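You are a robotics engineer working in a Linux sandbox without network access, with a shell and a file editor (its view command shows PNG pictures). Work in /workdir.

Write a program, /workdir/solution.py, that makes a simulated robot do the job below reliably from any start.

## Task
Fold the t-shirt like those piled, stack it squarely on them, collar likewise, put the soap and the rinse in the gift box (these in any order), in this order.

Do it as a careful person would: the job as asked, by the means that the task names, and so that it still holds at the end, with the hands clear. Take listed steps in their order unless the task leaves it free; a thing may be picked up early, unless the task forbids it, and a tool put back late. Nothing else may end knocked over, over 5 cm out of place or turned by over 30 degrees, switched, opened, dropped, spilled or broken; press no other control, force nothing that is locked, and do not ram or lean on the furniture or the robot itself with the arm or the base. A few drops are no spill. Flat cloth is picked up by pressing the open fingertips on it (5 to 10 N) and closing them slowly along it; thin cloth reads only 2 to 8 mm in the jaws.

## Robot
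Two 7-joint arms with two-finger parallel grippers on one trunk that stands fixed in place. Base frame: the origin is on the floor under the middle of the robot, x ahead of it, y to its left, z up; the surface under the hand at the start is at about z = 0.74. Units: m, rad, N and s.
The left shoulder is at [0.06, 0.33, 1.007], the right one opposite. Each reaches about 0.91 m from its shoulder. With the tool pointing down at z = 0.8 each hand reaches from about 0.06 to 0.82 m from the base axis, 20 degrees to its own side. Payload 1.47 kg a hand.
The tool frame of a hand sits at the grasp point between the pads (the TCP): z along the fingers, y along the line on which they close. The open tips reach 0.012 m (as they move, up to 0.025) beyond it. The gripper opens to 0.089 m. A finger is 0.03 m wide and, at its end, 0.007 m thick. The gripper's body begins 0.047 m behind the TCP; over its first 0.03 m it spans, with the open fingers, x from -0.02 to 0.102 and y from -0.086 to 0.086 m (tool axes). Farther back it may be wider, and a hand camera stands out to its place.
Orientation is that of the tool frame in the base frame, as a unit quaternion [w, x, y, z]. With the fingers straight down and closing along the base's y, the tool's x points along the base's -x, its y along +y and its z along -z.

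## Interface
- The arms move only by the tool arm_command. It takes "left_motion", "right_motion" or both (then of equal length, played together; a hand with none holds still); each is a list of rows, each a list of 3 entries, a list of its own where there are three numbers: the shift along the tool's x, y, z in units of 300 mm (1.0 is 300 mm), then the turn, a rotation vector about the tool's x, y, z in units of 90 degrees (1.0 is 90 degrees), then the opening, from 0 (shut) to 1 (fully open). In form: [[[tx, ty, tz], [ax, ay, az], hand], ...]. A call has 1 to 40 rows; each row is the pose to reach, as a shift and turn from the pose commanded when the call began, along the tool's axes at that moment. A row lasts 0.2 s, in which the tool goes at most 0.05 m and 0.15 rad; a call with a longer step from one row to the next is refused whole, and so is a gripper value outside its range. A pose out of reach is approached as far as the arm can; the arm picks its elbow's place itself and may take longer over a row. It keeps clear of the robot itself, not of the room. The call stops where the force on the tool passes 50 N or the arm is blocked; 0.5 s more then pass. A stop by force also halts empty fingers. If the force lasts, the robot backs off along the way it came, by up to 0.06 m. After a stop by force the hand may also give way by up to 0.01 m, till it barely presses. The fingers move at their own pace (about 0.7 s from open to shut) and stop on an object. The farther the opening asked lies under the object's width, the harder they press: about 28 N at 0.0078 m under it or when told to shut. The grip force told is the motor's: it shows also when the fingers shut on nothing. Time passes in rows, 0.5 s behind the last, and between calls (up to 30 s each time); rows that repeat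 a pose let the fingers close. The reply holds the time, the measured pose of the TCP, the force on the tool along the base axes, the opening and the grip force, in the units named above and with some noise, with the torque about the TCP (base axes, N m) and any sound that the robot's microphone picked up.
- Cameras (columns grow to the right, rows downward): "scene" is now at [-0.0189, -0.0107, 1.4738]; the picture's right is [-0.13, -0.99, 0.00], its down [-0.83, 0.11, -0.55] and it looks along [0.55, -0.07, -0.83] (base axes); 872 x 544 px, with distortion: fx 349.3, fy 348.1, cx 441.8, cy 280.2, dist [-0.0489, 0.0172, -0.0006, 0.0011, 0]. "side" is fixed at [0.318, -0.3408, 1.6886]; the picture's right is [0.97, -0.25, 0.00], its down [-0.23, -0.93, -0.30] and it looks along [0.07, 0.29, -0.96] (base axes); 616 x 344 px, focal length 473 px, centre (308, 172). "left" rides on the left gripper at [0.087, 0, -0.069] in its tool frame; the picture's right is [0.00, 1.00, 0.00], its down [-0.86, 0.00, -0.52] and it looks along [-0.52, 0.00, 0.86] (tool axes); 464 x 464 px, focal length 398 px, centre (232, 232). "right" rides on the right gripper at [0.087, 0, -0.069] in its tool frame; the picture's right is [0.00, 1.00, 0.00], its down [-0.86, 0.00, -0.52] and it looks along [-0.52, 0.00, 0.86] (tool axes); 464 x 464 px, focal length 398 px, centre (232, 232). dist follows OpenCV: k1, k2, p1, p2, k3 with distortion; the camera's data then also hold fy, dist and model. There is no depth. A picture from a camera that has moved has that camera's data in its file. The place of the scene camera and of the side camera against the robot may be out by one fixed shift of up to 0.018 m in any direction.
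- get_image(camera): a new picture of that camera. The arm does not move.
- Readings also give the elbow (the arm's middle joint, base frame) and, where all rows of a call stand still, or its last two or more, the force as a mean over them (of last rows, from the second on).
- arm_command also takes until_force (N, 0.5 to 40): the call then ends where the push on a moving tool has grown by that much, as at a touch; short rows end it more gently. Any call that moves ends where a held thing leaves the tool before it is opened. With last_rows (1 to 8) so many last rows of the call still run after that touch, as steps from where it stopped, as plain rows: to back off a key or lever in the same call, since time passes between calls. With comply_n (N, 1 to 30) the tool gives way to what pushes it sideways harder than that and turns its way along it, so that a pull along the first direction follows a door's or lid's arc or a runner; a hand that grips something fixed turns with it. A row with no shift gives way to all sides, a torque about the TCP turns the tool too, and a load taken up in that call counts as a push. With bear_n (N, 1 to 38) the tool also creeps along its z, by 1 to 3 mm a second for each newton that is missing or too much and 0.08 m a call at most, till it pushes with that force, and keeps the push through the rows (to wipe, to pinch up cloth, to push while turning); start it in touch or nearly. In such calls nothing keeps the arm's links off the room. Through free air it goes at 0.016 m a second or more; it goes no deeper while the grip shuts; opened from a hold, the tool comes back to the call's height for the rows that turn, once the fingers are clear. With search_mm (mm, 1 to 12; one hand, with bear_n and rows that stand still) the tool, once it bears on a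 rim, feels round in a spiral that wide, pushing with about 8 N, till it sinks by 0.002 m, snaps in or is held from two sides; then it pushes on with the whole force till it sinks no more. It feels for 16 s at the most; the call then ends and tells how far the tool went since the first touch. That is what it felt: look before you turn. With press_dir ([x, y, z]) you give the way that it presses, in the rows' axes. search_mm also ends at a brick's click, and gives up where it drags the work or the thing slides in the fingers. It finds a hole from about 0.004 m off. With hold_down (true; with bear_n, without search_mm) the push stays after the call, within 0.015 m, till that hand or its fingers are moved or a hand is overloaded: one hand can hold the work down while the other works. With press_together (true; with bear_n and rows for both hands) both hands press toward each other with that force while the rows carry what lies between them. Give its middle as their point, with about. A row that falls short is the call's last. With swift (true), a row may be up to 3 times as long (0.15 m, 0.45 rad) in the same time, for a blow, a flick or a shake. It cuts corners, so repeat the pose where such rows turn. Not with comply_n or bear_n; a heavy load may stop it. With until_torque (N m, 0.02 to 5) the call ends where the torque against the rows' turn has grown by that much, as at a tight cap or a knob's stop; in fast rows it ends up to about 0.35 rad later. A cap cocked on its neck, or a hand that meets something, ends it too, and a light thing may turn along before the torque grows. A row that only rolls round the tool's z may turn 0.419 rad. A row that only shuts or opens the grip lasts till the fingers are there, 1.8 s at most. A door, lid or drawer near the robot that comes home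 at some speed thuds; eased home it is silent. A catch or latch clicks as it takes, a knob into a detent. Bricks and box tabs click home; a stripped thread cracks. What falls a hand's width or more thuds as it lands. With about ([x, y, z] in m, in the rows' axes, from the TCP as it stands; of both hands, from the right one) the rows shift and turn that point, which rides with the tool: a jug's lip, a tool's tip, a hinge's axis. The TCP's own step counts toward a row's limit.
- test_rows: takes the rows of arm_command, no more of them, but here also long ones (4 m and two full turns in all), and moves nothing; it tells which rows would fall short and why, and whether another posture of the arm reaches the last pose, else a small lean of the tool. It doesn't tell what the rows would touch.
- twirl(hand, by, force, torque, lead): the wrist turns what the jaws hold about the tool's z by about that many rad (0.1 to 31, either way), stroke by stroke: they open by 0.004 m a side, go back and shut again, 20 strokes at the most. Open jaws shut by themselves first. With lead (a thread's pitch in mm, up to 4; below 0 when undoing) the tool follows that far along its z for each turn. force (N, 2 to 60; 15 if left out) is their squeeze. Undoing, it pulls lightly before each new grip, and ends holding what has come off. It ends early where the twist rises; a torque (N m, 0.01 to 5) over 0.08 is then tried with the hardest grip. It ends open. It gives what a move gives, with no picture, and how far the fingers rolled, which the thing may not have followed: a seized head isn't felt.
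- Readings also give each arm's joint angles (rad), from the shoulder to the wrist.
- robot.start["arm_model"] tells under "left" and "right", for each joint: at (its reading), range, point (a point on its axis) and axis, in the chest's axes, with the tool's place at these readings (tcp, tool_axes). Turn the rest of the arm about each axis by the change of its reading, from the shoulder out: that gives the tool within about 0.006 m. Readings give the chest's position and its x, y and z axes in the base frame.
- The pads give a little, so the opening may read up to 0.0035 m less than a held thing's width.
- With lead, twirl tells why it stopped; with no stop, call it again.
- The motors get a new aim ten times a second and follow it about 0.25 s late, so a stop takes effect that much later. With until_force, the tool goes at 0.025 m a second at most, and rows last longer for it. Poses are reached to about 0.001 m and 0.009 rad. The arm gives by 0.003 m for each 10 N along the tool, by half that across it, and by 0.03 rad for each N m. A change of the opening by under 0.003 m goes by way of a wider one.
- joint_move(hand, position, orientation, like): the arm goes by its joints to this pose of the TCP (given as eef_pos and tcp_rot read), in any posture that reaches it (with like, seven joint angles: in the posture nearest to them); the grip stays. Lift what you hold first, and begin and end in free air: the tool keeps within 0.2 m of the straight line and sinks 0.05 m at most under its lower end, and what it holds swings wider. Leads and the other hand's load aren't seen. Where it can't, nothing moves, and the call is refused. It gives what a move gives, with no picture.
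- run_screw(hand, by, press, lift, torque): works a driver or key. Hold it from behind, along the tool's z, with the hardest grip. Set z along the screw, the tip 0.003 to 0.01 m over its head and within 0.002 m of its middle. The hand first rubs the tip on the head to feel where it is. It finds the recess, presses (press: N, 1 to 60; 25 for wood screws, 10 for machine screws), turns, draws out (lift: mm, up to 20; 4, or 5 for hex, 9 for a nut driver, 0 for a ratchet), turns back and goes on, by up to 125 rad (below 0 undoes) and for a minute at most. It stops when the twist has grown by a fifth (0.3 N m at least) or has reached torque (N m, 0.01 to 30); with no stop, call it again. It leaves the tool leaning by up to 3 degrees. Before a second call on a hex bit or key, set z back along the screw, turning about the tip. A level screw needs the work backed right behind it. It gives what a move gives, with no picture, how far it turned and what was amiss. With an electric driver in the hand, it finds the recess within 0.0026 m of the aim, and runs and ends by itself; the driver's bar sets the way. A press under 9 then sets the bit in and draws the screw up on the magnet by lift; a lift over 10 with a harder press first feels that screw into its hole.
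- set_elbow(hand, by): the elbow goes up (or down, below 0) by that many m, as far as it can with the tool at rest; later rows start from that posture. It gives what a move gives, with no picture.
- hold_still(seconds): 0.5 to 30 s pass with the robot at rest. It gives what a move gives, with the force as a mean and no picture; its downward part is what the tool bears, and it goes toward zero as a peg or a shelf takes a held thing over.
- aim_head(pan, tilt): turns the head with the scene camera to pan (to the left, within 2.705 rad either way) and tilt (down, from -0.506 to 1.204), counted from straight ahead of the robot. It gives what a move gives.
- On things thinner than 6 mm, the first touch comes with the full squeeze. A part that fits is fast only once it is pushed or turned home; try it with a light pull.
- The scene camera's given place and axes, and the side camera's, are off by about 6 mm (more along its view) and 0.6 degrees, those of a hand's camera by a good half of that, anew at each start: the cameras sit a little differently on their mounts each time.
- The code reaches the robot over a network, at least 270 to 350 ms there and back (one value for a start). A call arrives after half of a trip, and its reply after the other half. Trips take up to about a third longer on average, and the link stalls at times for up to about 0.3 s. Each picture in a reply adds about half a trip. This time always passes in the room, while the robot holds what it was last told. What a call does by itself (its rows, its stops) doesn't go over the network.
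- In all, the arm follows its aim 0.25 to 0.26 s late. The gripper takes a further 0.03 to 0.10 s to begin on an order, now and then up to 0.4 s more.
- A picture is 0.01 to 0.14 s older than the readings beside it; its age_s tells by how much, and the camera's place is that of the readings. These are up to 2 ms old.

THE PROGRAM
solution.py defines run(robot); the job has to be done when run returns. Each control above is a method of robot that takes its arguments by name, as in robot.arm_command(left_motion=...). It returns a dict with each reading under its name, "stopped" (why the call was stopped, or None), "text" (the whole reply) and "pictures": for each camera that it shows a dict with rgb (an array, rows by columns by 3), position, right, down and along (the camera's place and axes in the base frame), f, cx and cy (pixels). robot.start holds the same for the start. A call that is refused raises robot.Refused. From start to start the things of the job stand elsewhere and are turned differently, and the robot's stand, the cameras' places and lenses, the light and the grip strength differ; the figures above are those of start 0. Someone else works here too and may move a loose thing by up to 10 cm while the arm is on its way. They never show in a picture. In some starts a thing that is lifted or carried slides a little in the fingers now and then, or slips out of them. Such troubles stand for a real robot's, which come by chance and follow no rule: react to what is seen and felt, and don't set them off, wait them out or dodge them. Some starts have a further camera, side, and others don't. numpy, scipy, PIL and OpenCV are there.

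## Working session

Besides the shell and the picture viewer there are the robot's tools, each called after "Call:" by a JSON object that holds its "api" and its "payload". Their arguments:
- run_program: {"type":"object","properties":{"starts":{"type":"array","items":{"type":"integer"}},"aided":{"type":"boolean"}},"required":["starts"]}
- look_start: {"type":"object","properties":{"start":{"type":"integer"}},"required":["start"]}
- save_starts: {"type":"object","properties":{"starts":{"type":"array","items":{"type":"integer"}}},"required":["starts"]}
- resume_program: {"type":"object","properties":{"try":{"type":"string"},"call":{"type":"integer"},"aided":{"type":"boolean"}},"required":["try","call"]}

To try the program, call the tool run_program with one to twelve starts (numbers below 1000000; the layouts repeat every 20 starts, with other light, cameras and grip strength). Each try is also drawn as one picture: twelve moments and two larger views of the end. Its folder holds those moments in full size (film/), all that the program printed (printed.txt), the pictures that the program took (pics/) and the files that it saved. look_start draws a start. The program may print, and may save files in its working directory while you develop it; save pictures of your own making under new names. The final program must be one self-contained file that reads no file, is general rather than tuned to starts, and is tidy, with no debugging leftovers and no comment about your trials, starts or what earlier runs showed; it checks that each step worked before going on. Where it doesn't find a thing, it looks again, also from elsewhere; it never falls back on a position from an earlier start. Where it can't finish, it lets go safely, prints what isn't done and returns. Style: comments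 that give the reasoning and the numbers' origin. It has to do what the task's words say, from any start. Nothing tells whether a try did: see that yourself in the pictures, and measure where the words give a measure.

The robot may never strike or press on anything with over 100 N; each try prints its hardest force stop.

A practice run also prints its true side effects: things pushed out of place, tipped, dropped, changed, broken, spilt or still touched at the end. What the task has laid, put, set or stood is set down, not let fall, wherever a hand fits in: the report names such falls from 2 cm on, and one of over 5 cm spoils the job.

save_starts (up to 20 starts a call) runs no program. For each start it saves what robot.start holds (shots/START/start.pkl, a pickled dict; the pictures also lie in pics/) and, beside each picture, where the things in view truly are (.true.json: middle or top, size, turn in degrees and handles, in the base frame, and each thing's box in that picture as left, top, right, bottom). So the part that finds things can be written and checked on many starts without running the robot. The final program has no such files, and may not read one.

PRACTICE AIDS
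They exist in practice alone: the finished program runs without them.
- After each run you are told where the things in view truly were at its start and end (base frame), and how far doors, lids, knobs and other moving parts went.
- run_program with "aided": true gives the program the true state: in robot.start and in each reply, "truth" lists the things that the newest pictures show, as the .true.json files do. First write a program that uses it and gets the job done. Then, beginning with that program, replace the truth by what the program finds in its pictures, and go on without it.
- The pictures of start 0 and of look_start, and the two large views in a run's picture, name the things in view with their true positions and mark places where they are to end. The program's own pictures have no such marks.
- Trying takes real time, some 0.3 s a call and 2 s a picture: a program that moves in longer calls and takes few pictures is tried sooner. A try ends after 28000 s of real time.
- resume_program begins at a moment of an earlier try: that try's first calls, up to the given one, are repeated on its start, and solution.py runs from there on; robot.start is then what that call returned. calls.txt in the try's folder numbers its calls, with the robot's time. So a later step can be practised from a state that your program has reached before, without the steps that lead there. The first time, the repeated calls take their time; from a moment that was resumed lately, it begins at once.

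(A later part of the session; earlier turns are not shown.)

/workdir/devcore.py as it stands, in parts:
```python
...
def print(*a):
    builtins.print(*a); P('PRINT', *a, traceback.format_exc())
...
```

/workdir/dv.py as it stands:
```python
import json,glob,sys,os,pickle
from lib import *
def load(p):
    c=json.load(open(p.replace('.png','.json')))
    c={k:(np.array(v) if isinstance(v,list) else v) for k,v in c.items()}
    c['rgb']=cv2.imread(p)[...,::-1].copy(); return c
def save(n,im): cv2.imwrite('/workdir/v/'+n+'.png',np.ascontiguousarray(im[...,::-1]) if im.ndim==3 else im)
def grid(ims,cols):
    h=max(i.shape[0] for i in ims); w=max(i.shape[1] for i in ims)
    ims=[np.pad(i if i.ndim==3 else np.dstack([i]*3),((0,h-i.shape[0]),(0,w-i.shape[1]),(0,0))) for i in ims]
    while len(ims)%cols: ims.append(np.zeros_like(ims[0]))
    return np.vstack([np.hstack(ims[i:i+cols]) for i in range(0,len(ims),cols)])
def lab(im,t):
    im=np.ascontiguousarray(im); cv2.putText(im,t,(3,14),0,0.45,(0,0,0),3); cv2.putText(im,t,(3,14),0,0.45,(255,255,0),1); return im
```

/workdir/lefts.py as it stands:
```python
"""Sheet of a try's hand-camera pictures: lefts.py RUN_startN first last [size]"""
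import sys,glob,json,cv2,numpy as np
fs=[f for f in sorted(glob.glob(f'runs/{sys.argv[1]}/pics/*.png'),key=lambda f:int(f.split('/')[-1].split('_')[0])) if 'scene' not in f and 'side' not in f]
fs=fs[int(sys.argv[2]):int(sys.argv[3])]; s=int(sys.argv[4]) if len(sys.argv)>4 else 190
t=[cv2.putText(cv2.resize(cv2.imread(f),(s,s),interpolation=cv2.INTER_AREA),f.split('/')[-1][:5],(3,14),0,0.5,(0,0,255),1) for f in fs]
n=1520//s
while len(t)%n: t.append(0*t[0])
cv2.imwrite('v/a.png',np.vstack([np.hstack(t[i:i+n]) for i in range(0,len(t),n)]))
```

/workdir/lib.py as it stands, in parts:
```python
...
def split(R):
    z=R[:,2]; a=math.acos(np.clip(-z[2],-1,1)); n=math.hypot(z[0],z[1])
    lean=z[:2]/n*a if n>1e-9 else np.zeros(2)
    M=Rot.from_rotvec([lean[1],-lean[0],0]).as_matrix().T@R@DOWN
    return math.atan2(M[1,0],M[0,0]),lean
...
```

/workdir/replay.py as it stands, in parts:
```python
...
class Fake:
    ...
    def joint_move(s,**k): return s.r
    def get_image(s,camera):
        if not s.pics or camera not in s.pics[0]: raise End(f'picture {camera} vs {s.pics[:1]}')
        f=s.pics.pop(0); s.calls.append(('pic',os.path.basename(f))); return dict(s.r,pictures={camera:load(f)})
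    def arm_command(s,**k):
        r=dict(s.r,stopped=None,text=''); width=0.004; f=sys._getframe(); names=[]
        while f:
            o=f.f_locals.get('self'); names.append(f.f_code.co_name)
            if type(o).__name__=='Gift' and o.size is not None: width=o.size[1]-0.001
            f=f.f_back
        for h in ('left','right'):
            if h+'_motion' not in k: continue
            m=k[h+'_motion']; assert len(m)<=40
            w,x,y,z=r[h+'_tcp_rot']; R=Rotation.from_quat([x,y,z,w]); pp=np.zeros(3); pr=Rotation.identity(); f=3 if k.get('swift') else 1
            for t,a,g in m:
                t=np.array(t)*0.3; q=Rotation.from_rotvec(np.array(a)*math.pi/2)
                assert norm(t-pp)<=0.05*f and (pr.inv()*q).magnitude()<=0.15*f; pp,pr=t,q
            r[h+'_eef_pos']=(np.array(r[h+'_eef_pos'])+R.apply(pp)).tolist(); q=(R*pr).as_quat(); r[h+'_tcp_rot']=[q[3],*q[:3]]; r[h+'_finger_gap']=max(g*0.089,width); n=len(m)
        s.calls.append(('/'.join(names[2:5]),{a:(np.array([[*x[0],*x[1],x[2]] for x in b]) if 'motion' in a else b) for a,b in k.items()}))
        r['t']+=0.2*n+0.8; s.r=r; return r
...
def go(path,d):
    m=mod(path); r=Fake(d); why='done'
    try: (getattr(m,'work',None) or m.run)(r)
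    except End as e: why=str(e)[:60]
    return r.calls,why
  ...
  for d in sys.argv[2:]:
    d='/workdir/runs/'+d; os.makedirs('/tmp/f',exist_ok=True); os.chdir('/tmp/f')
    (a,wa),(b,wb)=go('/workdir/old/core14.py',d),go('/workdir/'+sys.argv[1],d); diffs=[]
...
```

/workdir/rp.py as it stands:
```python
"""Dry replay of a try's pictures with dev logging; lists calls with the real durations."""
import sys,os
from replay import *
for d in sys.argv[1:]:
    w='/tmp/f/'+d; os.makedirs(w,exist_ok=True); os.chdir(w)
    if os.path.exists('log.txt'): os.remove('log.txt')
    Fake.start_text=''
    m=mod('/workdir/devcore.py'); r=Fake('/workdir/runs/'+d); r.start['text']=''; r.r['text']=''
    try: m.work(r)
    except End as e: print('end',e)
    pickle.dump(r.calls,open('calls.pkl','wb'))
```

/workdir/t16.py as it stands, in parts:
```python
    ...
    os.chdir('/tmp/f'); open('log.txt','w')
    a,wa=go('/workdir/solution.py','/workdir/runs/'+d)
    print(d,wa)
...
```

```bash
cd /workdir; cat > seg.py <<'E'
"""Where a try's real calls differ from the dry replay (stops, retries)."""
import sys,os,numpy as np
from replay import *
os.chdir('/tmp/f')
for d in sys.argv[1:]:
    c,why=go('/workdir/runs/'+d+'/solution.py','/workdir/runs/'+d)
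    allr=[l.split() for l in open(f'/workdir/runs/{d}/calls.txt') if l[0].isdigit()]
    t={x[0]:float(x[1])-float(y[1]) for x,y in zip(allr[1:],allr)}
    segs=[[]];rs=[[]]
    for x in c:
        if x[0]=='pic': segs.append([])
        else: segs[-1].append(x)
    for x in allr:
        if x[3]=='get_image': rs.append([])
        elif x[3]=='arm_command': rs[-1].append(x)
    print(d,why)
    for a,b in zip(segs,rs):
        if len(a)!=len(b): print([(q[0].replace('<genexpr>/','')[:18],max(len(v) for k,v in q[1].items() if 'motion' in k)) for q in a],'\n   real',[(q[0],round(t[q[0]],1)) for q in b])
E
python seg.py 028_start510 | cut -c1-420; grep -E "^(packet|face|stacked|pile)" /tmp/f/028_start511/log.txt /tmp/f/028_start501/log.txt | cut -c20-220
```

```text
028_start510 done
[('travel/approach', 2)] 
   real [('68', 3.4), ('69', 2.8)]
[('travel/park', 7), ('travel/pinch', 8), ('travel/pinch', 2), ('pinch/fold_over/fo', 1), ('pinch/fold_over/fo', 6), ('haul/fold_over/fol', 15), ('sweep_off/fold_ove', 4), ('travel/park', 2), ('travel/park', 7), ('travel/approach', 8)] 
   real [('107', 2.6), ('108', 3.2), ('109', 2.1), ('110', 2.2), ('111', 2.3), ('112', 3.1), ('113', 1.4), ('114', 3.3), ('115', 3.2)]
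/log.txt:pile Block([0.3959, 0.4262],-15.8,[0.232, 0.199],0.801)
/log.txt:packet Block([0.6529, 0.058],0.5,[0.222, 0.159],0.758) Pose([0.5941, 0.0581],0.9,-1,misfit 0.117) stray 0.00294835036409595
/log.txt:face (array([-0.001,  0.059]), np.float64(-0.008026962323552489)) accepted False
/log.txt:packet Block([0.6893, 0.0535],348.3,[0.219, 0.185],0.758) Pose([0.6368, 0.0614],347.9,-1,misfit 0.078) stray 0.011233991025254741
/log.txt:face (array([0.003, 0.053]), np.float64(0.0068377565276627195)) accepted True
/log.txt:pile Block([0.396, 0.4259],-15.9,[0.232, 0.199],0.800)
/log.txt:stacked Pose([0.3559, 0.4312],348.5,-1,misfit 0.141) Block([0.4085, 0.4238],348.9,[0.219, 0.185],0.800) off [0.013 0.001] 4.8074257761086 stray 0.010057334979784227 True
/log.txt:pile Block([0.4825, 0.4375],28.2,[0.232, 0.199],0.810)
/log.txt:packet Block([0.6562, 0.0353],2.0,[0.231, 0.183],0.758) Pose([0.5953, 0.0359],3.2,-1,misfit 0.064) stray 0.0040959912718279146
/log.txt:face (array([-0.004,  0.061]), np.float64(-0.020860074326604472)) accepted True
/log.txt:pile Block([0.4823, 0.4374],28.1,[0.232, 0.199],0.810)
/log.txt:stacked Pose([0.4171, 0.4138],21.2,-1,misfit 0.049) Block([0.4751, 0.432],20.0,[0.231, 0.183],0.810) off [-0.009 -0.001] -8.081635779609709 stray 0.0035190113260040456 True
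```

```bash
cd /workdir; grep -n -E "^(survey|board|flat|rims|side|half|view|berth)|pinch|fold_over|sweep|located" /tmp/f/028_start510/log.txt | sed -E 's/ e=[0-9.]+ E=[-0-9.,]+//g; s/ F=\[[^]]*\]//g; s/\[ +[0-9]+s t=[0-9.]+\]//' | cut -c1-200 | sed -n 1,45p; sed -n 104,118p runs/028_start510/calls.txt | tr '\n' ';'; python lefts.py 028_start510 14 26 370
```

```text
10:located gift box Block([0.3753, -0.3937],176.3,[0.152, 0.126],0.784)
13:located rinse Block([0.492, -0.3455],0.0,[0.036, 0.036],0.822)
16:located soap Block([0.462, -0.247],154.7,[0.062, 0.04],0.770)
18:survey 0.202 {'pile': Block([0.4101, 0.2825],10.2,[0.232, 0.199],0.805), 'gift box': Block([0.3753, -0.3937],176.3,[0.152, 0.126],0.784), 'rinse': Block([0.492, -0.3455],0.0,[0.036, 0.036],0.822), 
19:board -0.699748164176941 Block([0.4473, -0.3977],176.5,[0.33, 0.15],0.749)
20:berth (np.float64(-0.32576680863953833), np.float64(0.14656097429552228)) Block([0.3753, -0.3937],176.3,[0.152, 0.126],0.784)
32:located rinse Block([0.379, -0.5305],0.0,[0.036, 0.036],0.822)
44:located soap Block([0.2493, -0.5527],154.7,[0.062, 0.04],0.770)
47:view 0 [ 0.466 -0.072]
53:c=0.05 pinch  l:[0.397, 0.023, 0.75] y=2.07 l=[0.0, 0.0] g=0.0040 r:[0.508, -0.165, 0.75] y=1.45 l=[0.0, 0.0] g=0.0040
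57:c=0.03 sweep_off  l:[0.28, -0.24, 0.785] y=3.11 l=[0.0, 0.0] g=0.0280 r:[0.604, -0.24, 0.785] y=2.49 l=[0.0, 0.0] g=0.0280
64:view 1 [ 0.446 -0.136]
70:c=0.06 pinch  l:[0.318, -0.012, 0.75] y=3.12 l=[-0.0, 0.0] g=0.0040 r:[0.578, -0.036, 0.75] y=2.97 l=[0.0, 0.0] g=0.0040
74:c=0.12 sweep_off  l:[0.732, 0.053, 0.785] y=1.57 l=[0.09, -0.12] g=0.0280 r:[0.732, -0.232, 0.785] y=1.57 l=[0.0, 0.0] g=0.0280
79:view 2 [ 0.512 -0.09 ]
81:flat Pose([0.4598, -0.0888],178.8,1,misfit 0.018) 
84:rims [-0.198  0.036] 0.116
90:c=0.04 pinch  l:[0.42, -0.272, 0.75] y=3.12 l=[0.36, 0.04] g=0.0040 r:[0.667, -0.24, 0.75] y=3.12 l=[0.0, 0.04] g=0.0040
91:c=0.02 fold_over  l:[0.424, -0.095, 0.752] y=3.12 l=[-0.11, -0.1] g=0.0040 r:[0.669, -0.137, 0.752] y=3.12 l=[0.0, 0.0] g=0.0040
92:c=0.03 sweep_off  l:[0.425, -0.055, 0.785] y=3.12 l=[0.0, 0.0] g=0.0280 r:[0.67, -0.097, 0.785] y=3.12 l=[0.0, 0.0] g=0.0280
96:view 3 [ 0.505 -0.082]
97:side Pose([0.4598, -0.0888],178.8,1,misfit 0.018) 
100:rims [0.21  0.022] 0.122
105:c=0.05 pinch  l:[0.452, 0.104, 0.75] y=3.09 l=[-0.0, -0.04] g=0.0040 r:[0.709, 0.037, 0.75] y=3.09 l=[0.24, -0.06] g=0.0040
106:c=0.03 fold_over  l:[0.443, -0.086, 0.752] y=3.09 l=[0.03, -0.15] g=0.0040 r:[0.705, -0.043, 0.752] y=3.09 l=[0.02, 0.15] g=0.0040
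107:c=0.03 sweep_off  l:[0.441, -0.126, 0.785] y=3.09 l=[0.05, -0.3] g=0.0280 r:[0.703, -0.083, 0.785] y=3.09 l=[0.0, 0.0] g=0.0280
111:view 4 [ 0.51 -0.03]
112:side Pose([0.4645, -0.0923],177.3,1,misfit 0.036) 
119:c=0.03 pinch  l:[0.336, -0.027, 0.753] y=4.68 l=[0.04, -0.18] g=0.0040 r:[0.312, -0.154, 0.753] y=1.54 l=[0.04, -0.12] g=0.0040
120:c=0.03 fold_over  l:[0.698, -0.039, 0.758] y=4.68 l=[0.13, -0.08] g=0.0040 r:[0.71, -0.167, 0.758] y=1.54 l=[0.0, 0.0] g=0.0040
121:c=0.04 sweep_off  l:[0.738, -0.04, 0.791] y=4.68 l=[0.26, -0.14] g=0.0280 r:[0.75, -0.168, 0.791] y=1.54 l=[0.14, -0.04] g=0.0280
126:view 5 [ 0.51  -0.093]
131:c=0.03 pinch  l:[0.334, -0.028, 0.753] y=4.68 l=[0.04, -0.18] g=0.0040 r:[0.314, -0.153, 0.753] y=1.53 l=[0.04, -0.12] g=0.0040
132:c=0.03 fold_over  l:[0.702, -0.041, 0.758] y=4.68 l=[0.15, -0.26] g=0.0040 r:[0.71, -0.168, 0.758] y=1.53 l=[0.0, 0.0] g=0.0040
133:c=0.04 sweep_off  l:[0.742, -0.043, 0.791] y=4.68 l=[0.26, -0.14] g=0.0280 r:[0.75, -0.169, 0.791] y=1.53 l=[0.14, -0.04] g=0.0280
137:view 6 [ 0.594 -0.099]
138:half Pose([0.4645, -0.0923],177.3,1,misfit 0.036) 
150:c=0.04 pinch  l:[0.546, -0.04, 0.763] y=4.75 l=[0.2, 0.01] g=0.0040 r:[0.55, -0.176, 0.763] y=1.61 l=[0.2, 0.07] g=0.0040
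157:view 7 [0.41  0.282]
161:located gift box Block([0.3753, -0.3936],176.2,[0.152, 0.127],0.784)
163:located rinse Block([0.379, -0.5305],0.0,[0.036, 0.036],0.822)
165:located soap Block([0.2503, -0.5517],154.7,[0.062, 0.04],0.770)
178:located gift box Block([0.3754, -0.3949],176.0,[0.152, 0.126],0.784)
180:located rinse Block([0.3793, -0.5297],0.0,[0.036, 0.036],0.822)
182:located soap Block([0.4052, -0.4166],175.3,[0.062, 0.04],0.770)
104 247.2 s arm_command;105 250.2 s arm_command;106 250.5 s get_image;107 253.1 s arm_command;108 256.3 s arm_command;109 258.4 s arm_command;110 260.6 s arm_command;111 262.9 s arm_command;112 266.0 s arm_command;113 267.4 s arm_command;114 270.7 s arm_command;115 273.9 s arm_command;116 274.2 s get_image;117 276.4 s arm_command;118 276.7 s get_image;
```

View /workdir/v/a.png

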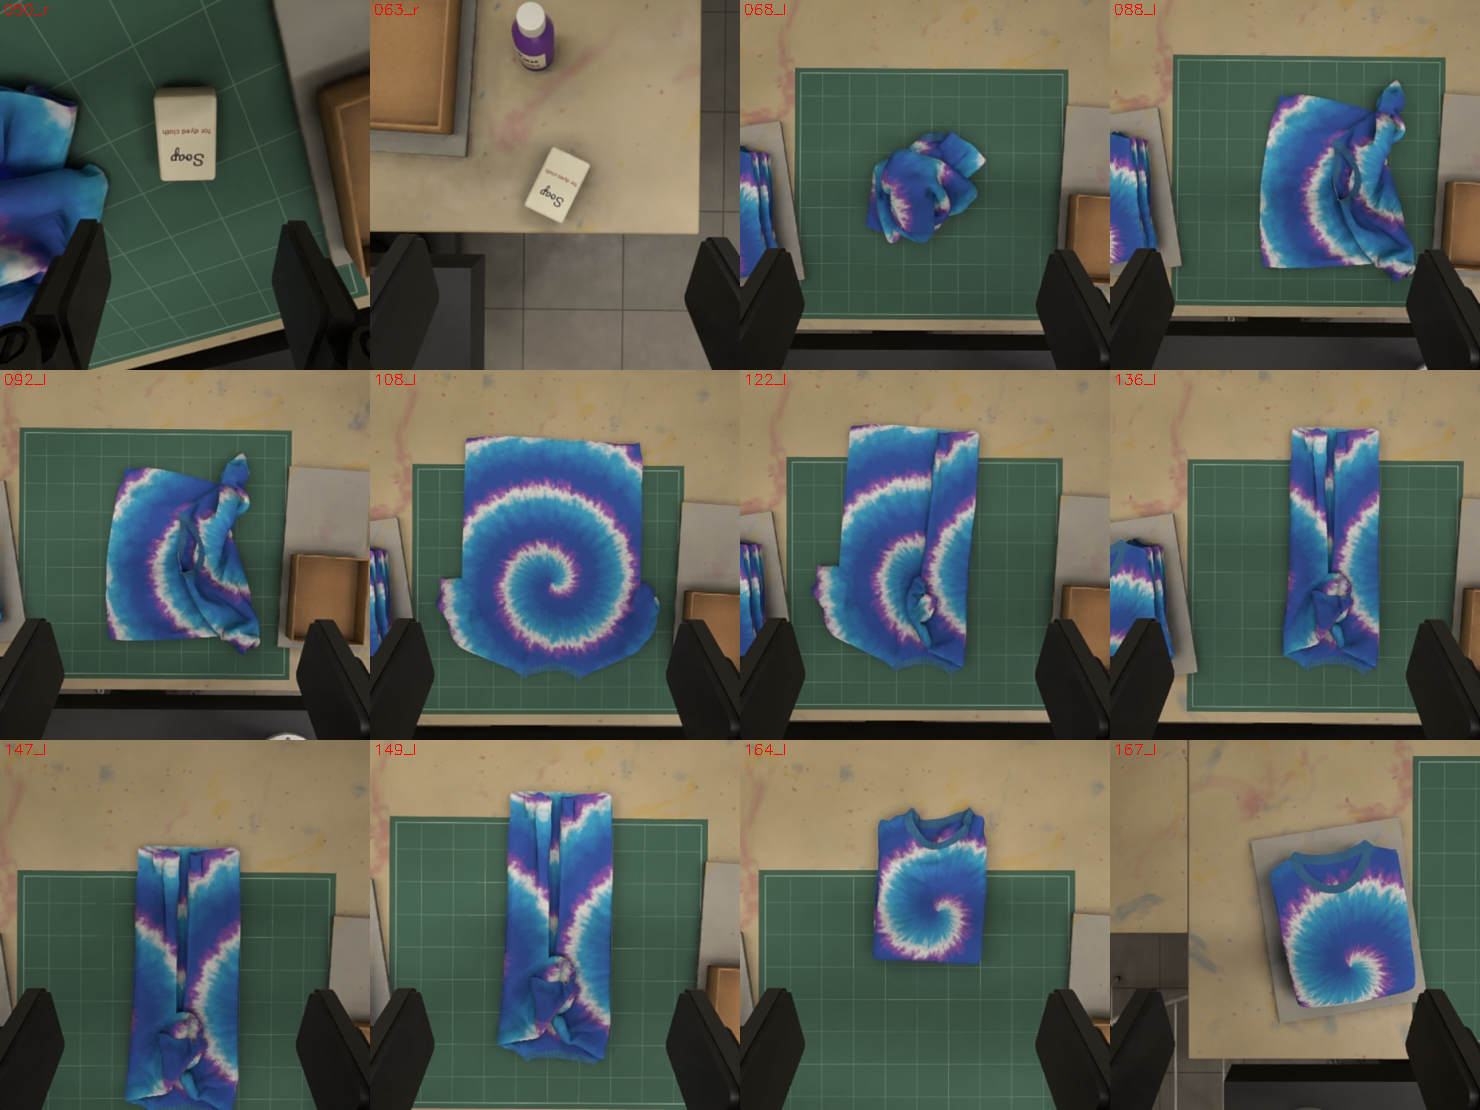

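```bash
cd /workdir; cp solution.py final_v1.py; cat > solution.py <<'E'
def run(robot):
    print(robot.start['stopped']); print(robot.start['text'])
    robot.get_image(camera='scene'); robot.get_image(camera='left'); robot.get_image(camera='right')
E
```

```text
(no output)
```

Call:
{"api": "resume_program", "payload": {"try": "028_start510", "call": 111, "aided": true}}

```text
start 510: the program ran to its end; ended at 264 s after 3 calls; force stops 1, the hardest at 50 N; side effects: tee is still touched; picture: runs/029_start510/film.png
truly, at the start (base frame, m): tie-dyed t-shirt middle [0.461, -0.066, 0.772], its own corners (two of the hem, then the upper outer ends) [[0.382, -0.07, 0.741], [0.454, -0.062, 0.741], [0.51, -0.164, 0.741], [0.406, 0.011, 0.741]], the middle of its top edge [0.545, -0.088, 0.745], 20% lying open; soap middle [0.458, -0.242, 0.752], turned 67.0 degrees; gift box top [0.372, -0.39, 0.753], turned -93.0 degrees; rinse middle [0.489, -0.342, 0.785], turned -112.0 degrees; gift box middle [0.372, -0.39, 0.766], turned -93.0 degrees; gift board middle [0.442, -0.394, 0.744], turned -93.0 degrees; bandana middle [0.586, -0.56, 0.765], its own corners [[0.565, -0.58, 0.741], [0.492, -0.507, 0.747], [0.572, -0.609, 0.765], [0.708, -0.566, 0.741]], 17% lying open; folded stock shirt middle [0.414, 0.282, 0.801], turned -81.0 degrees; folded stock shirt middle [0.414, 0.276, 0.78], turned -80.0 degrees
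truly, at the end (base frame, m): tie-dyed t-shirt middle [0.487, -0.099, 0.748], its own corners (two of the hem, then the upper outer ends) [[0.707, -0.074, 0.764], [0.698, -0.112, 0.763], [0.399, -0.131, 0.759], [0.41, -0.085, 0.763]], the middle of its top edge [0.311, -0.109, 0.761], 42% lying open; soap middle [0.247, -0.548, 0.752], turned 65.0 degrees; gift box top [0.372, -0.39, 0.753], turned -93.0 degrees; rinse middle [0.376, -0.526, 0.776], turned -113.0 degrees; gift box middle [0.372, -0.39, 0.766], turned -93.0 degrees; gift board middle [0.442, -0.394, 0.744], turned -93.0 degrees; folded stock shirt middle [0.414, 0.276, 0.78], turned -80.0 degrees; folded stock shirt middle [0.414, 0.282, 0.801], turned -81.0 degrees; market board middle [0.418, 0.282, 0.744], turned -81.0 degrees; folded stock shirt middle [0.425, 0.288, 0.759], turned -82.0 degrees
stopped in row 6 (right hand): the force on the tool passed its limit at 50 N (the readings are from after the stop); the commanded pose is now the measured one
t: 262.9
left_eef_pos: [0.3373, -0.0263, 0.7695]
left_tcp_rot: [0.079, 0.715, 0.693, -0.046]
left_contact_force: [-0.3, 0.0, 2.0]
left_mean force: [-0.31, 0.88, 4.25]
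left_moment: [0.06, -0.12, 0.0]
left_finger_gap: 0.0214
left_finger_force: 1.8
left_joint angles: [0.188, 0.318, 0.642, 2.452, -0.34, 0.29, 2.651]
left_elbow: [0.1813, 0.2705, 1.2722]
right_eef_pos: [0.313, -0.1483, 0.7693]
right_tcp_rot: [-0.022, -0.695, 0.716, -0.057]
right_contact_force: [-0.7, -1.3, 10.2]
right_mean force: [-0.39, -0.41, 5.56]
right_moment: [0.02, -0.19, -0.03]
right_finger_gap: 0.0158
right_finger_force: 1.0
right_joint angles: [-0.311, -0.087, 1.004, 2.786, -0.101, 0.442, 2.382]
right_elbow: [0.079, -0.2927, 1.2986]
left joints allow a turn about the tool's z of: [6.283, -1.396]
right joints allow a turn about the tool's z of: [1.571, -5.411]
chest position: [-0.0006, 0.0001, 1.0071]
chest axes: [[1.0, 0.0001, 0.0006], [-0.0001, 1.0, -0.0001], [-0.0006, 0.0001, 1.0]]
head pan, tilt: [0.0, 0.948]
stops so far: 1, the hardest at 50 N
stopped in row 6 (right hand): the force on the tool passed its limit at 50 N (the readings are from after the stop); the commanded pose is now the measured one
```

```bash
cd /workdir; cp final_v1.py solution.py; d=$(ls -d runs/*_start510 | tail -1); cut -c1-260 $d/printed.txt | head -30; ls $d/pics | tail -4
```

```text
stopped in row 6 (right hand): the force on the tool passed its limit at 50 N (the readings are from after the stop); the commanded pose is now the measured one
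t: 262.9
left_eef_pos: [0.3373, -0.0263, 0.7695]
left_tcp_rot: [0.079, 0.715, 0.693, -0.046]
left_contact_force: [-0.3, 0.0, 2.0]
left_mean force: [-0.31, 0.88, 4.25]
left_moment: [0.06, -0.12, 0.0]
left_finger_gap: 0.0214
left_finger_force: 1.8
left_joint angles: [0.188, 0.318, 0.642, 2.452, -0.34, 0.29, 2.651]
left_elbow: [0.1813, 0.2705, 1.2722]
right_eef_pos: [0.313, -0.1483, 0.7693]
right_tcp_rot: [-0.022, -0.695, 0.716, -0.057]
right_contact_force: [-0.7, -1.3, 10.2]
right_mean force: [-0.39, -0.41, 5.56]
right_moment: [0.02, -0.19, -0.03]
right_finger_gap: 0.0158
right_finger_force: 1.0
right_joint angles: [-0.311, -0.087, 1.004, 2.786, -0.101, 0.442, 2.382]
right_elbow: [0.079, -0.2927, 1.2986]
left joints allow a turn about the tool's z of: [6.283, -1.396]
right joints allow a turn about the tool's z of: [1.571, -5.411]
chest position: [-0.0006, 0.0001, 1.0071]
chest axes: [[1.0, 0.0001, 0.0006], [-0.0001, 1.0, -0.0001], [-0.0006, 0.0001, 1.0]]
head pan, tilt: [0.0, 0.948]
stops so far: 1, the hardest at 50 N
stopped in row 6 (right hand): the force on the tool passed its limit at 50 N (the readings are from after the stop); the commanded pose is now the measured one
144_left.json
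144_left.png
145_right.json
145_right.png
```

```bash
cd /workdir; grep -E "^(flat|rims|side|half|   u:|fit|hem|tips|hang)|fold_over" /tmp/f/028_start511/log.txt | sed -E 's/ e=[0-9.]+ E=[-0-9.,]+//g; s/ F=\[[^]]*\]//g; s/\[ +[0-9]+s t=[0-9.]+\]//; s/array//g' | cut -c1-190 | sed -n 1,75p; python - <<'E'
import cv2,numpy as np
names=('109','122','137','149')
cv2.imwrite('v/a.png',np.hstack([cv2.resize(cv2.imread(f'runs/028_start511/pics/{n}_left.png')[40:420,60:400],(408,456)) for n in names]))
E
```

```text
fit Pose([0.4215, 0.1715],77.9,-1,misfit 0.828) 0.029175999999999997 ready False 0 
tips [[0.506, -0.019], [0.396, 0.167]] True
fit Pose([0.465, 0.1597],17.4,1,misfit 0.448) 0.077916 ready False 0 
hem [ [[0.346, 0.006], [0.609, 0.031]] True
fit Pose([0.4692, 0.048],181.6,1,misfit 0.015) 0.14024799999999998 ready True 1 [([-0.197,  0.035]), ([0.213, 0.045])]
flat Pose([0.4692, 0.048],181.6,1,misfit 0.015) 
   u: {-0.24: [-162.0, 159.0], -0.18: [-160.0, 159.0], -0.12: [-160.0, 161.0], -0.06: [-158.0, 162.0], 0: [-200.0, 198.0], 0.06: [-203.0, 213.0], 0.11: [-186.0, 177.0]} 
rims [-0.197  0.035] 0.116
c=0.03 fold_over  l:[0.682, 0.008, 0.752] y=3.17 l=[0.0, 0.0] g=0.0040 r:[0.434, 0.039, 0.752] y=3.17 l=[0.11, 0.11] g=0.0040
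side Pose([0.4692, 0.048],181.6,1,misfit 0.015) 
   u: {-0.24: [-84.0, 147.0], -0.18: [-84.0, 151.0], -0.12: [-82.0, 153.0], -0.06: [-82.0, 156.0], 0: [-81.0, 196.0], 0.06: [-81.0, 203.0], 0.11: [-81.0, 163.0]} 
rims [0.212 0.041] 0.122
c=0.01 fold_over  l:[0.664, 0.101, 0.752] y=3.15 l=[0.0, 0.0] g=0.0040 r:[0.435, 0.044, 0.752] y=3.15 l=[0.0, 0.0] g=0.0040
side Pose([0.4757, 0.0418],180.6,1,misfit 0.029) 
   u: {-0.24: [-52.0, 103.0], -0.18: [-65.0, 99.0], -0.12: [-72.0, 90.0], -0.06: [-84.0, 84.0], 0: [-93.0, 71.0], 0.06: [-100.0, 62.0], 0.11: [-110.0, 58.0]} 
rims [-0.112  0.13 ] 0.111
c=0.30 fold_over  l:[0.66, 0.42, 1.0] y=3.14 l=[0.0, 0.0] g=0.0890 r:[0.346, -0.012, 0.752] y=3.15 l=[0.0, 0.0] g=0.0040
side Pose([0.4757, 0.0418],180.6,1,misfit 0.029) 
   u: {-0.24: [-57.0, 99.0], -0.18: [-66.0, 96.0], -0.12: [-73.0, 89.0], -0.06: [-79.0, 85.0], 0: [-82.0, 76.0], 0.06: [-84.0, 73.0], 0.11: [-85.0, 71.0]} 
c=0.03 fold_over  l:[0.711, 0.118, 0.758] y=4.76 l=[0.0, 0.0] g=0.0040 r:[0.71, -0.006, 0.758] y=1.62 l=[0.13, 0.07] g=0.0040
half Pose([0.4757, 0.0418],180.6,1,misfit 0.029) 
   u: {-0.24: [-65.0, 91.0], -0.18: [-65.0, 96.0], -0.12: [-64.0, 94.0], -0.06: [-67.0, 97.0], 0: [-67.0, 97.0], 0.06: [-67.0, 97.0], 0.11: [-67.0, 97.0]} 
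fit Pose([0.5955, 0.057],353.2,-1,misfit 0.727) 0.033592 ready False 0 
hang [ 0.738 -0.009  0.742] True
fit Pose([0.592, 0.138],43.9,-1,misfit 0.808) 0.026043999999999998 ready False 0 
hang [0.52  0.165 0.742] True
fit Pose([0.6961, 0.0465],349.2,-1,misfit 0.767) 0.03448 ready False 0 
tips [[0.535, 0.036], [0.755, 0.158]] True
fit Pose([0.5282, -0.1159],230.7,1,misfit 0.648) 0.051567999999999996 ready False 0 
tips [[0.454, 0.041], [0.309, -0.094]] True
fit Pose([0.483, 0.0704],69.5,1,misfit 0.405) 0.079912 ready False 0 
tips [[0.282, 0.198], [0.414, -0.066]] True
fit Pose([0.4553, 0.1984],311.5,1,misfit 0.503) 0.071232 ready False 0 
tips [[0.659, 0.268], [0.361, 0.276]] True
fit Pose([0.4194, 0.1531],318.4,1,misfit 0.498) 0.073472 ready False 0 
tips [[0.22, 0.192], [0.407, -0.041]] True
fit Pose([0.4739, 0.1219],7.1,1,misfit 0.321) 0.09621199999999999 ready False 0 
tips [[0.216, 0.072], [0.597, 0.044]] True
fit Pose([0.4737, -0.0224],6.0,-1,misfit 0.366) 0.098604 ready False 0 
tips [[0.295, 0.119], [0.632, 0.113]] True
fit Pose([0.4824, 0.0782],352.1,1,misfit 0.272) 0.09857199999999999 ready False 0 
tips [[0.243, 0.025], [0.608, -0.007]] True
fit Pose([0.4601, -0.0384],11.2,-1,misfit 0.391) 0.09436 ready False 0 
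tips [[0.277, 0.08], [0.613, 0.105]] True
fit Pose([0.4821, 0.0714],344.1,1,misfit 0.171) 0.10801999999999999 ready False 0 [([-0.18 ,  0.076]), ([0.142, 0.02 ])]
tips [[0.606, 0.207], [0.616, -0.015]] True
fit Pose([0.4121, 0.0192],259.6,-1,misfit 0.353) 0.09619599999999999 ready False 0 
hem [ [[0.581, 0.129], [0.367, 0.185]] True
fit Pose([0.4683, 0.0813],177.6,1,misfit 0.123) 0.124288 ready False 1 [([-0.205,  0.06 ]), ([0.17, 0.02])]
hem [ [[0.705, -0.071], [0.693, 0.174]] True
fit Pose([0.4874, 0.0808],179.0,1,misfit 0.249) 0.118116 ready False 2 
hem [ [[0.702, -0.075], [0.7, 0.171]] True
fit Pose([0.4988, 0.0824],206.3,1,misfit 0.278) 0.113788 ready False 3 
tips [[0.712, -0.075], [0.403, -0.106]] True
fit Pose([0.4182, 0.0212],188.8,1,misfit 0.256) 0.101188 ready False 3 
hem [ [[0.625, 0.094], [0.385, 0.189]] True
fit Pose([0.5592, 0.086],96.0,1,misfit 0.044) 0.1306 ready False 4 [([-0.255,  0.047]), ([0.172, 0.086])]
tips [[0.313, 0.12], [0.591, 0.245]] True
fit Pose([0.4695, 0.0842],84.6,-1,misfit 0.354) 0.094192 ready False 4 
hem [ [[0.317, -0.028], [0.569, -0.074]] True
fit Pose([0.4906, 0.0768],173.4,1,misfit 0.038) 0.12767599999999998 ready True 5 [([-0.24 ,  0.059]), ([0.195, 0.002])]
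flat Pose([0.4906, 0.0768],173.4,1,misfit 0.038) 
   u: {-0.24: [-160.0, -27.0], -0.18: [-162.0, 155.0], -0.12: [-162.0, 156.0], -0.06: [-164.0, 157.0], 0: [-199.0, 195.0], 0.06: [-243.0, 180.0], 0.11: [-202.0, 170.0]} 
rims [-0.24   0.059] 0.116
c=0.03 fold_over  l:[0.701, 0.009, 0.752] y=3.03 l=[0.02, -0.3] g=0.0040 r:[0.436, 0.119, 0.752] y=3.03 l=[0.05, 0.3] g=0.0040
side Pose([0.4906, 0.0768],173.4,1,misfit 0.038) 
   u: {-0.24: [-59.0, 15.0], -0.18: [-69.0, 162.0], -0.12: [-71.0, 163.0], -0.06: [-77.0, 164.0], 0: [-77.0, 195.0], 0.06: [-78.0, 184.0], 0.11: [-78.0, 175.0]} 
rims [0.192 0.008] 0.122
c=0.38 fold_over  l:[0.678, 0.11, 0.752] y=3.01 l=[0.0, 0.0] g=0.0040 r:[0.66, -0.42, 1.0] y=3.14 l=[0.0, 0.0] g=0.0890
rims [0.173 0.045] 0.122
c=0.44 fold_over  l:[0.455, 0.127, 0.752] y=3.01 l=[0.0, 0.0] g=0.0040 r:[0.66, -0.42, 1.0] y=3.14 l=[0.0, 0.0] g=0.0890
side Pose([0.4947, 0.0795],172.7,1,misfit 0.032) 
   u: {-0.24: [-71.0, 8.0], -0.18: [-81.0, 73.0], -0.12: [-86.0, 85.0], -0.06: [-92.0, 93.0], 0: [-92.0, 88.0], 0.06: [-92.0, 74.0], 0.11: [-94.0, 72.0]} 
c=0.03 fold_over  l:[0.759, 0.104, 0.758] y=4.60 l=[0.14, -0.05] g=0.0040 r:[0.727, -0.017, 0.758] y=1.46 l=[0.14, 0.06] g=0.0040
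half Pose([0.4947, 0.0795],172.7,1,misfit 0.032) 
```

View /workdir/v/a.png

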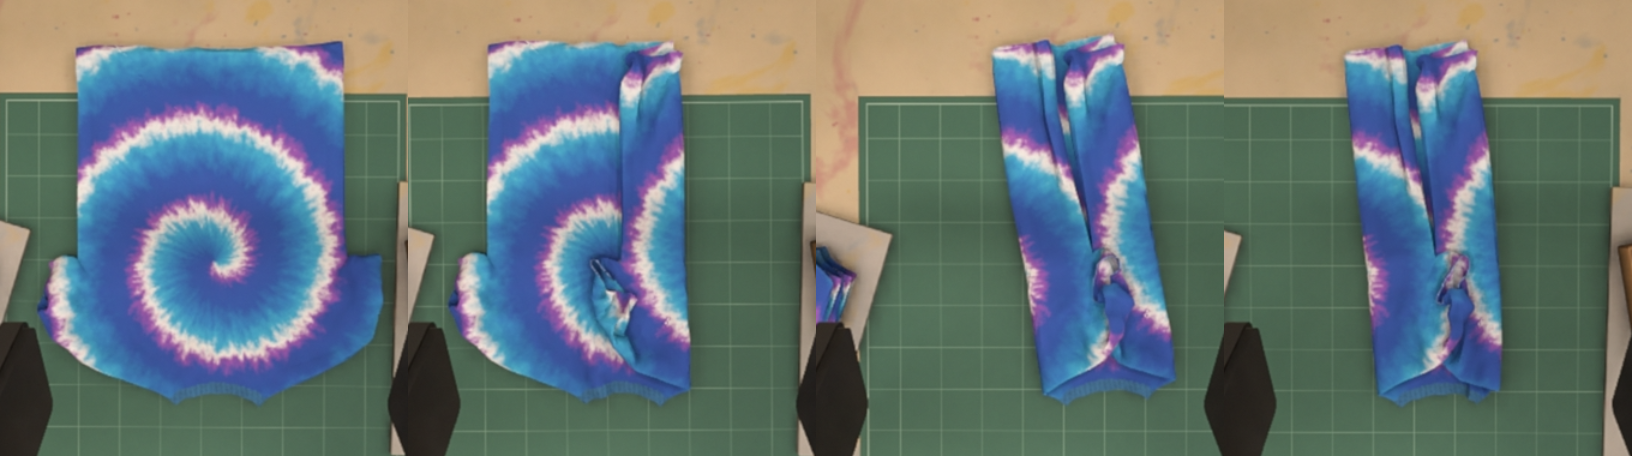

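```bash
cd /workdir; python rp.py 028_start50{0,2,3,4,5,6,7,8,9} 2>&1 | tail -3; cat > creases.py <<'E'
import glob,re,sys,numpy as np
rows=[]
for f in sum((sorted(glob.glob(p+'/log.txt')) for p in sys.argv[1:]),[]):
    L=open(f).read().split('\n'); seq=[]
    for i,l in enumerate(L):
        if re.match(r'(flat|side|half) Pose',l):
            m=re.match(r'(\w+) Pose\(\[([-0-9.]+), ([-0-9.]+)\],([-0-9.]+)',l)
            seq.append((m[1],np.array([float(m[2]),float(m[3])]),float(m[4]),eval(L[i+1].strip()[3:]),i))
        if l.startswith('packet'): break
    if len(seq)<4 or seq[0][0]!='flat': continue
    fl,s1,s2=seq[:3]
    n1=sum('fold_over' in l or ' fold ' in l for l in L[fl[4]:s1[4]]); n2=sum('fold_over' in l or ' fold ' in l for l in L[s1[4]:s2[4]])
    vs=(-0.18,-0.12,-0.06)
    w0=np.mean([np.ptp(fl[3][v]) for v in vs]); w1=np.mean([np.ptp(s1[3][v]) for v in vs]); w2=np.mean([np.ptp(s2[3][v]) for v in vs])
    open1=np.mean([s1[3][v][1] for v in vs])
    first=w1-w0/2; want=np.clip(189-first,79.5,99.5)
    tilt=np.degrees(np.polyfit([-180,-120,-60,0,60,110],[np.mean(s2[3][v]) for v in (-0.18,-0.12,-0.06,0,0.06,0.11)],1)[0])
    rows.append((first-94.5,w2-first-want,w2,tilt,len(seq)))
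    print(f.split('/')[-2][-3:],n1,n2,f'e1 {first-94.5:5.0f} e2 {w2-first-want:5.0f} w {w2:4.0f} top {np.mean([np.ptp(s2[3][v]) for v in (0,0.06,0.11)]):4.0f} tilt {tilt:4.1f} n{len(seq)}',end=' |\n' if len(rows)%3==0 else ' | ')
r=np.array(rows); print(); print(r.mean(0).round(1),r.std(0).round(1),np.corrcoef(r[:,0],r[:,1])[0,1])
E
python creases.py 'runs/02[156]_*' '/tmp/f/028_*'
```

```text
441 1 1 e1   -19 e2    -7 w  168 top  177 tilt -0.7 n4 | 442 1 1 e1    24 e2    54 w  252 top  293 tilt  4.5 n5 | 443 1 1 e1   -12 e2   -21 w  161 top  170 tilt -2.6 n4 |
444 1 1 e1   -16 e2    58 w  235 top  259 tilt  3.8 n5 | 447 1 1 e1    -9 e2   -17 w  168 top  172 tilt -3.4 n4 | 449 1 1 e1    15 e2    70 w  259 top  281 tilt  6.3 n5 |
450 1 1 e1   -15 e2   -17 w  162 top  176 tilt -1.5 n4 | 451 1 1 e1   -16 e2   -10 w  168 top  170 tilt -3.4 n4 | 453 1 1 e1   -21 e2     3 w  176 top  171 tilt -0.5 n4 |
454 1 1 e1    12 e2    65 w  254 top  280 tilt  5.7 n5 | 456 1 1 e1   -11 e2    61 w  244 top  279 tilt  7.6 n6 | 457 1 1 e1   -17 e2    -2 w  175 top  176 tilt -3.3 n4 |
460 1 1 e1   -21 e2    -9 w  165 top  172 tilt -5.4 n4 | 462 1 1 e1    10 e2    71 w  260 top  297 tilt  6.6 n7 | 464 1 1 e1    -8 e2    -7 w  179 top  195 tilt -5.0 n4 |
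465 1 1 e1   -19 e2    24 w  199 top  275 tilt  9.1 n5 | 466 1 1 e1   -26 e2    -5 w  163 top  165 tilt -0.9 n4 | 468 1 1 e1   -17 e2   -19 w  159 top  165 tilt -1.5 n4 |
470 1 1 e1   -11 e2    -8 w  175 top  172 tilt -7.5 n4 | 472 1 1 e1   -18 e2    -9 w  167 top  173 tilt -6.3 n4 | 474 1 1 e1   -12 e2    -3 w  180 top  168 tilt  2.3 n5 |
475 1 1 e1   -14 e2   -18 w  162 top  177 tilt -4.4 n4 | 478 1 1 e1   -22 e2    -4 w  167 top  196 tilt -8.3 n5 | 479 1 1 e1    -9 e2    55 w  240 top  265 tilt  5.4 n6 |
481 1 2 e1    -7 e2    -7 w  180 top  187 tilt -5.1 n4 | 482 2 2 e1     1 e2     7 w  196 top  183 tilt -1.7 n4 | 484 2 1 e1    -3 e2   -14 w  175 top  179 tilt  1.2 n4 |
487 2 1 e1     5 e2   -13 w  176 top  168 tilt -1.2 n4 | 489 2 1 e1    17 e2   -10 w  181 top  168 tilt -2.1 n4 | 491 1 2 e1   -19 e2     0 w  175 top  167 tilt -7.1 n4 |
493 1 1 e1   -17 e2   -16 w  161 top  165 tilt -1.3 n4 | 494 2 1 e1     2 e2   -17 w  172 top  180 tilt -0.0 n4 | 495 1 1 e1   -13 e2   -10 w  171 top  170 tilt -3.5 n4 |
496 2 2 e1   -11 e2    10 w  193 top  182 tilt -2.9 n4 | 497 2 1 e1   -10 e2   -17 w  167 top  172 tilt -1.7 n4 | 498 1 1 e1   -10 e2    -9 w  175 top  177 tilt -1.3 n4 |
500 1 1 e1   -28 e2   -10 w  156 top  162 tilt -2.5 n4 | 501 1 1 e1   -14 e2    -4 w  176 top  183 tilt -3.9 n4 | 502 2 1 e1     7 e2   -11 w  178 top  177 tilt  0.7 n4 |
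503 1 1 e1   -18 e2    -4 w  172 top  181 tilt -4.8 n4 | 504 2 1 e1    -6 e2   -18 w  170 top  176 tilt -1.4 n4 | 505 1 2 e1   -11 e2   -30 w  153 top  159 tilt -1.3 n4 |
506 1 1 e1   -20 e2   -13 w  161 top  168 tilt -3.3 n4 | 507 2 1 e1     3 e2   -14 w  175 top  182 tilt -0.7 n4 | 508 1 1 e1   -10 e2   -23 w  161 top  171 tilt -2.8 n4 |
509 2 1 e1    -5 e2   -12 w  177 top  169 tilt  3.1 n4 | 510 1 1 e1   -21 e2   -12 w  161 top  170 tilt -1.6 n4 | 511 1 1 e1   -18 e2   -11 w  165 top  165 tilt -8.7 n5 |

[ -9.5   1.  182.6  -1.2   4.3] [11.5 26.7 29.2  4.1  0.7] 0.41800716394007453
```

```bash
cd /workdir && md5sum solution.py core.py final_v1.py && ls src && wc -l src/*.py && ls runs | tail -15
```

```text
f75b8f29ebf8e20b52df7b545fc5bfc6  solution.py
f75b8f29ebf8e20b52df7b545fc5bfc6  core.py
f75b8f29ebf8e20b52df7b545fc5bfc6  final_v1.py
a_base.py
b_arms.py
c_vision.py
d_things.py
dev.py
e_bench.py
exp.py
f_gifts.py
g_shirt.py
h_run.py
    87 src/a_base.py
   264 src/b_arms.py
   271 src/c_vision.py
   118 src/d_things.py
    90 src/dev.py
   191 src/e_bench.py
     3 src/exp.py
   235 src/f_gifts.py
   533 src/g_shirt.py
    37 src/h_run.py
  1829 total
027_start496
028_start500
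028_start501
028_start502
028_start503
028_start504
028_start505
028_start506
028_start507
028_start508
028_start509
028_start510
028_start511
029_start510
fake
```

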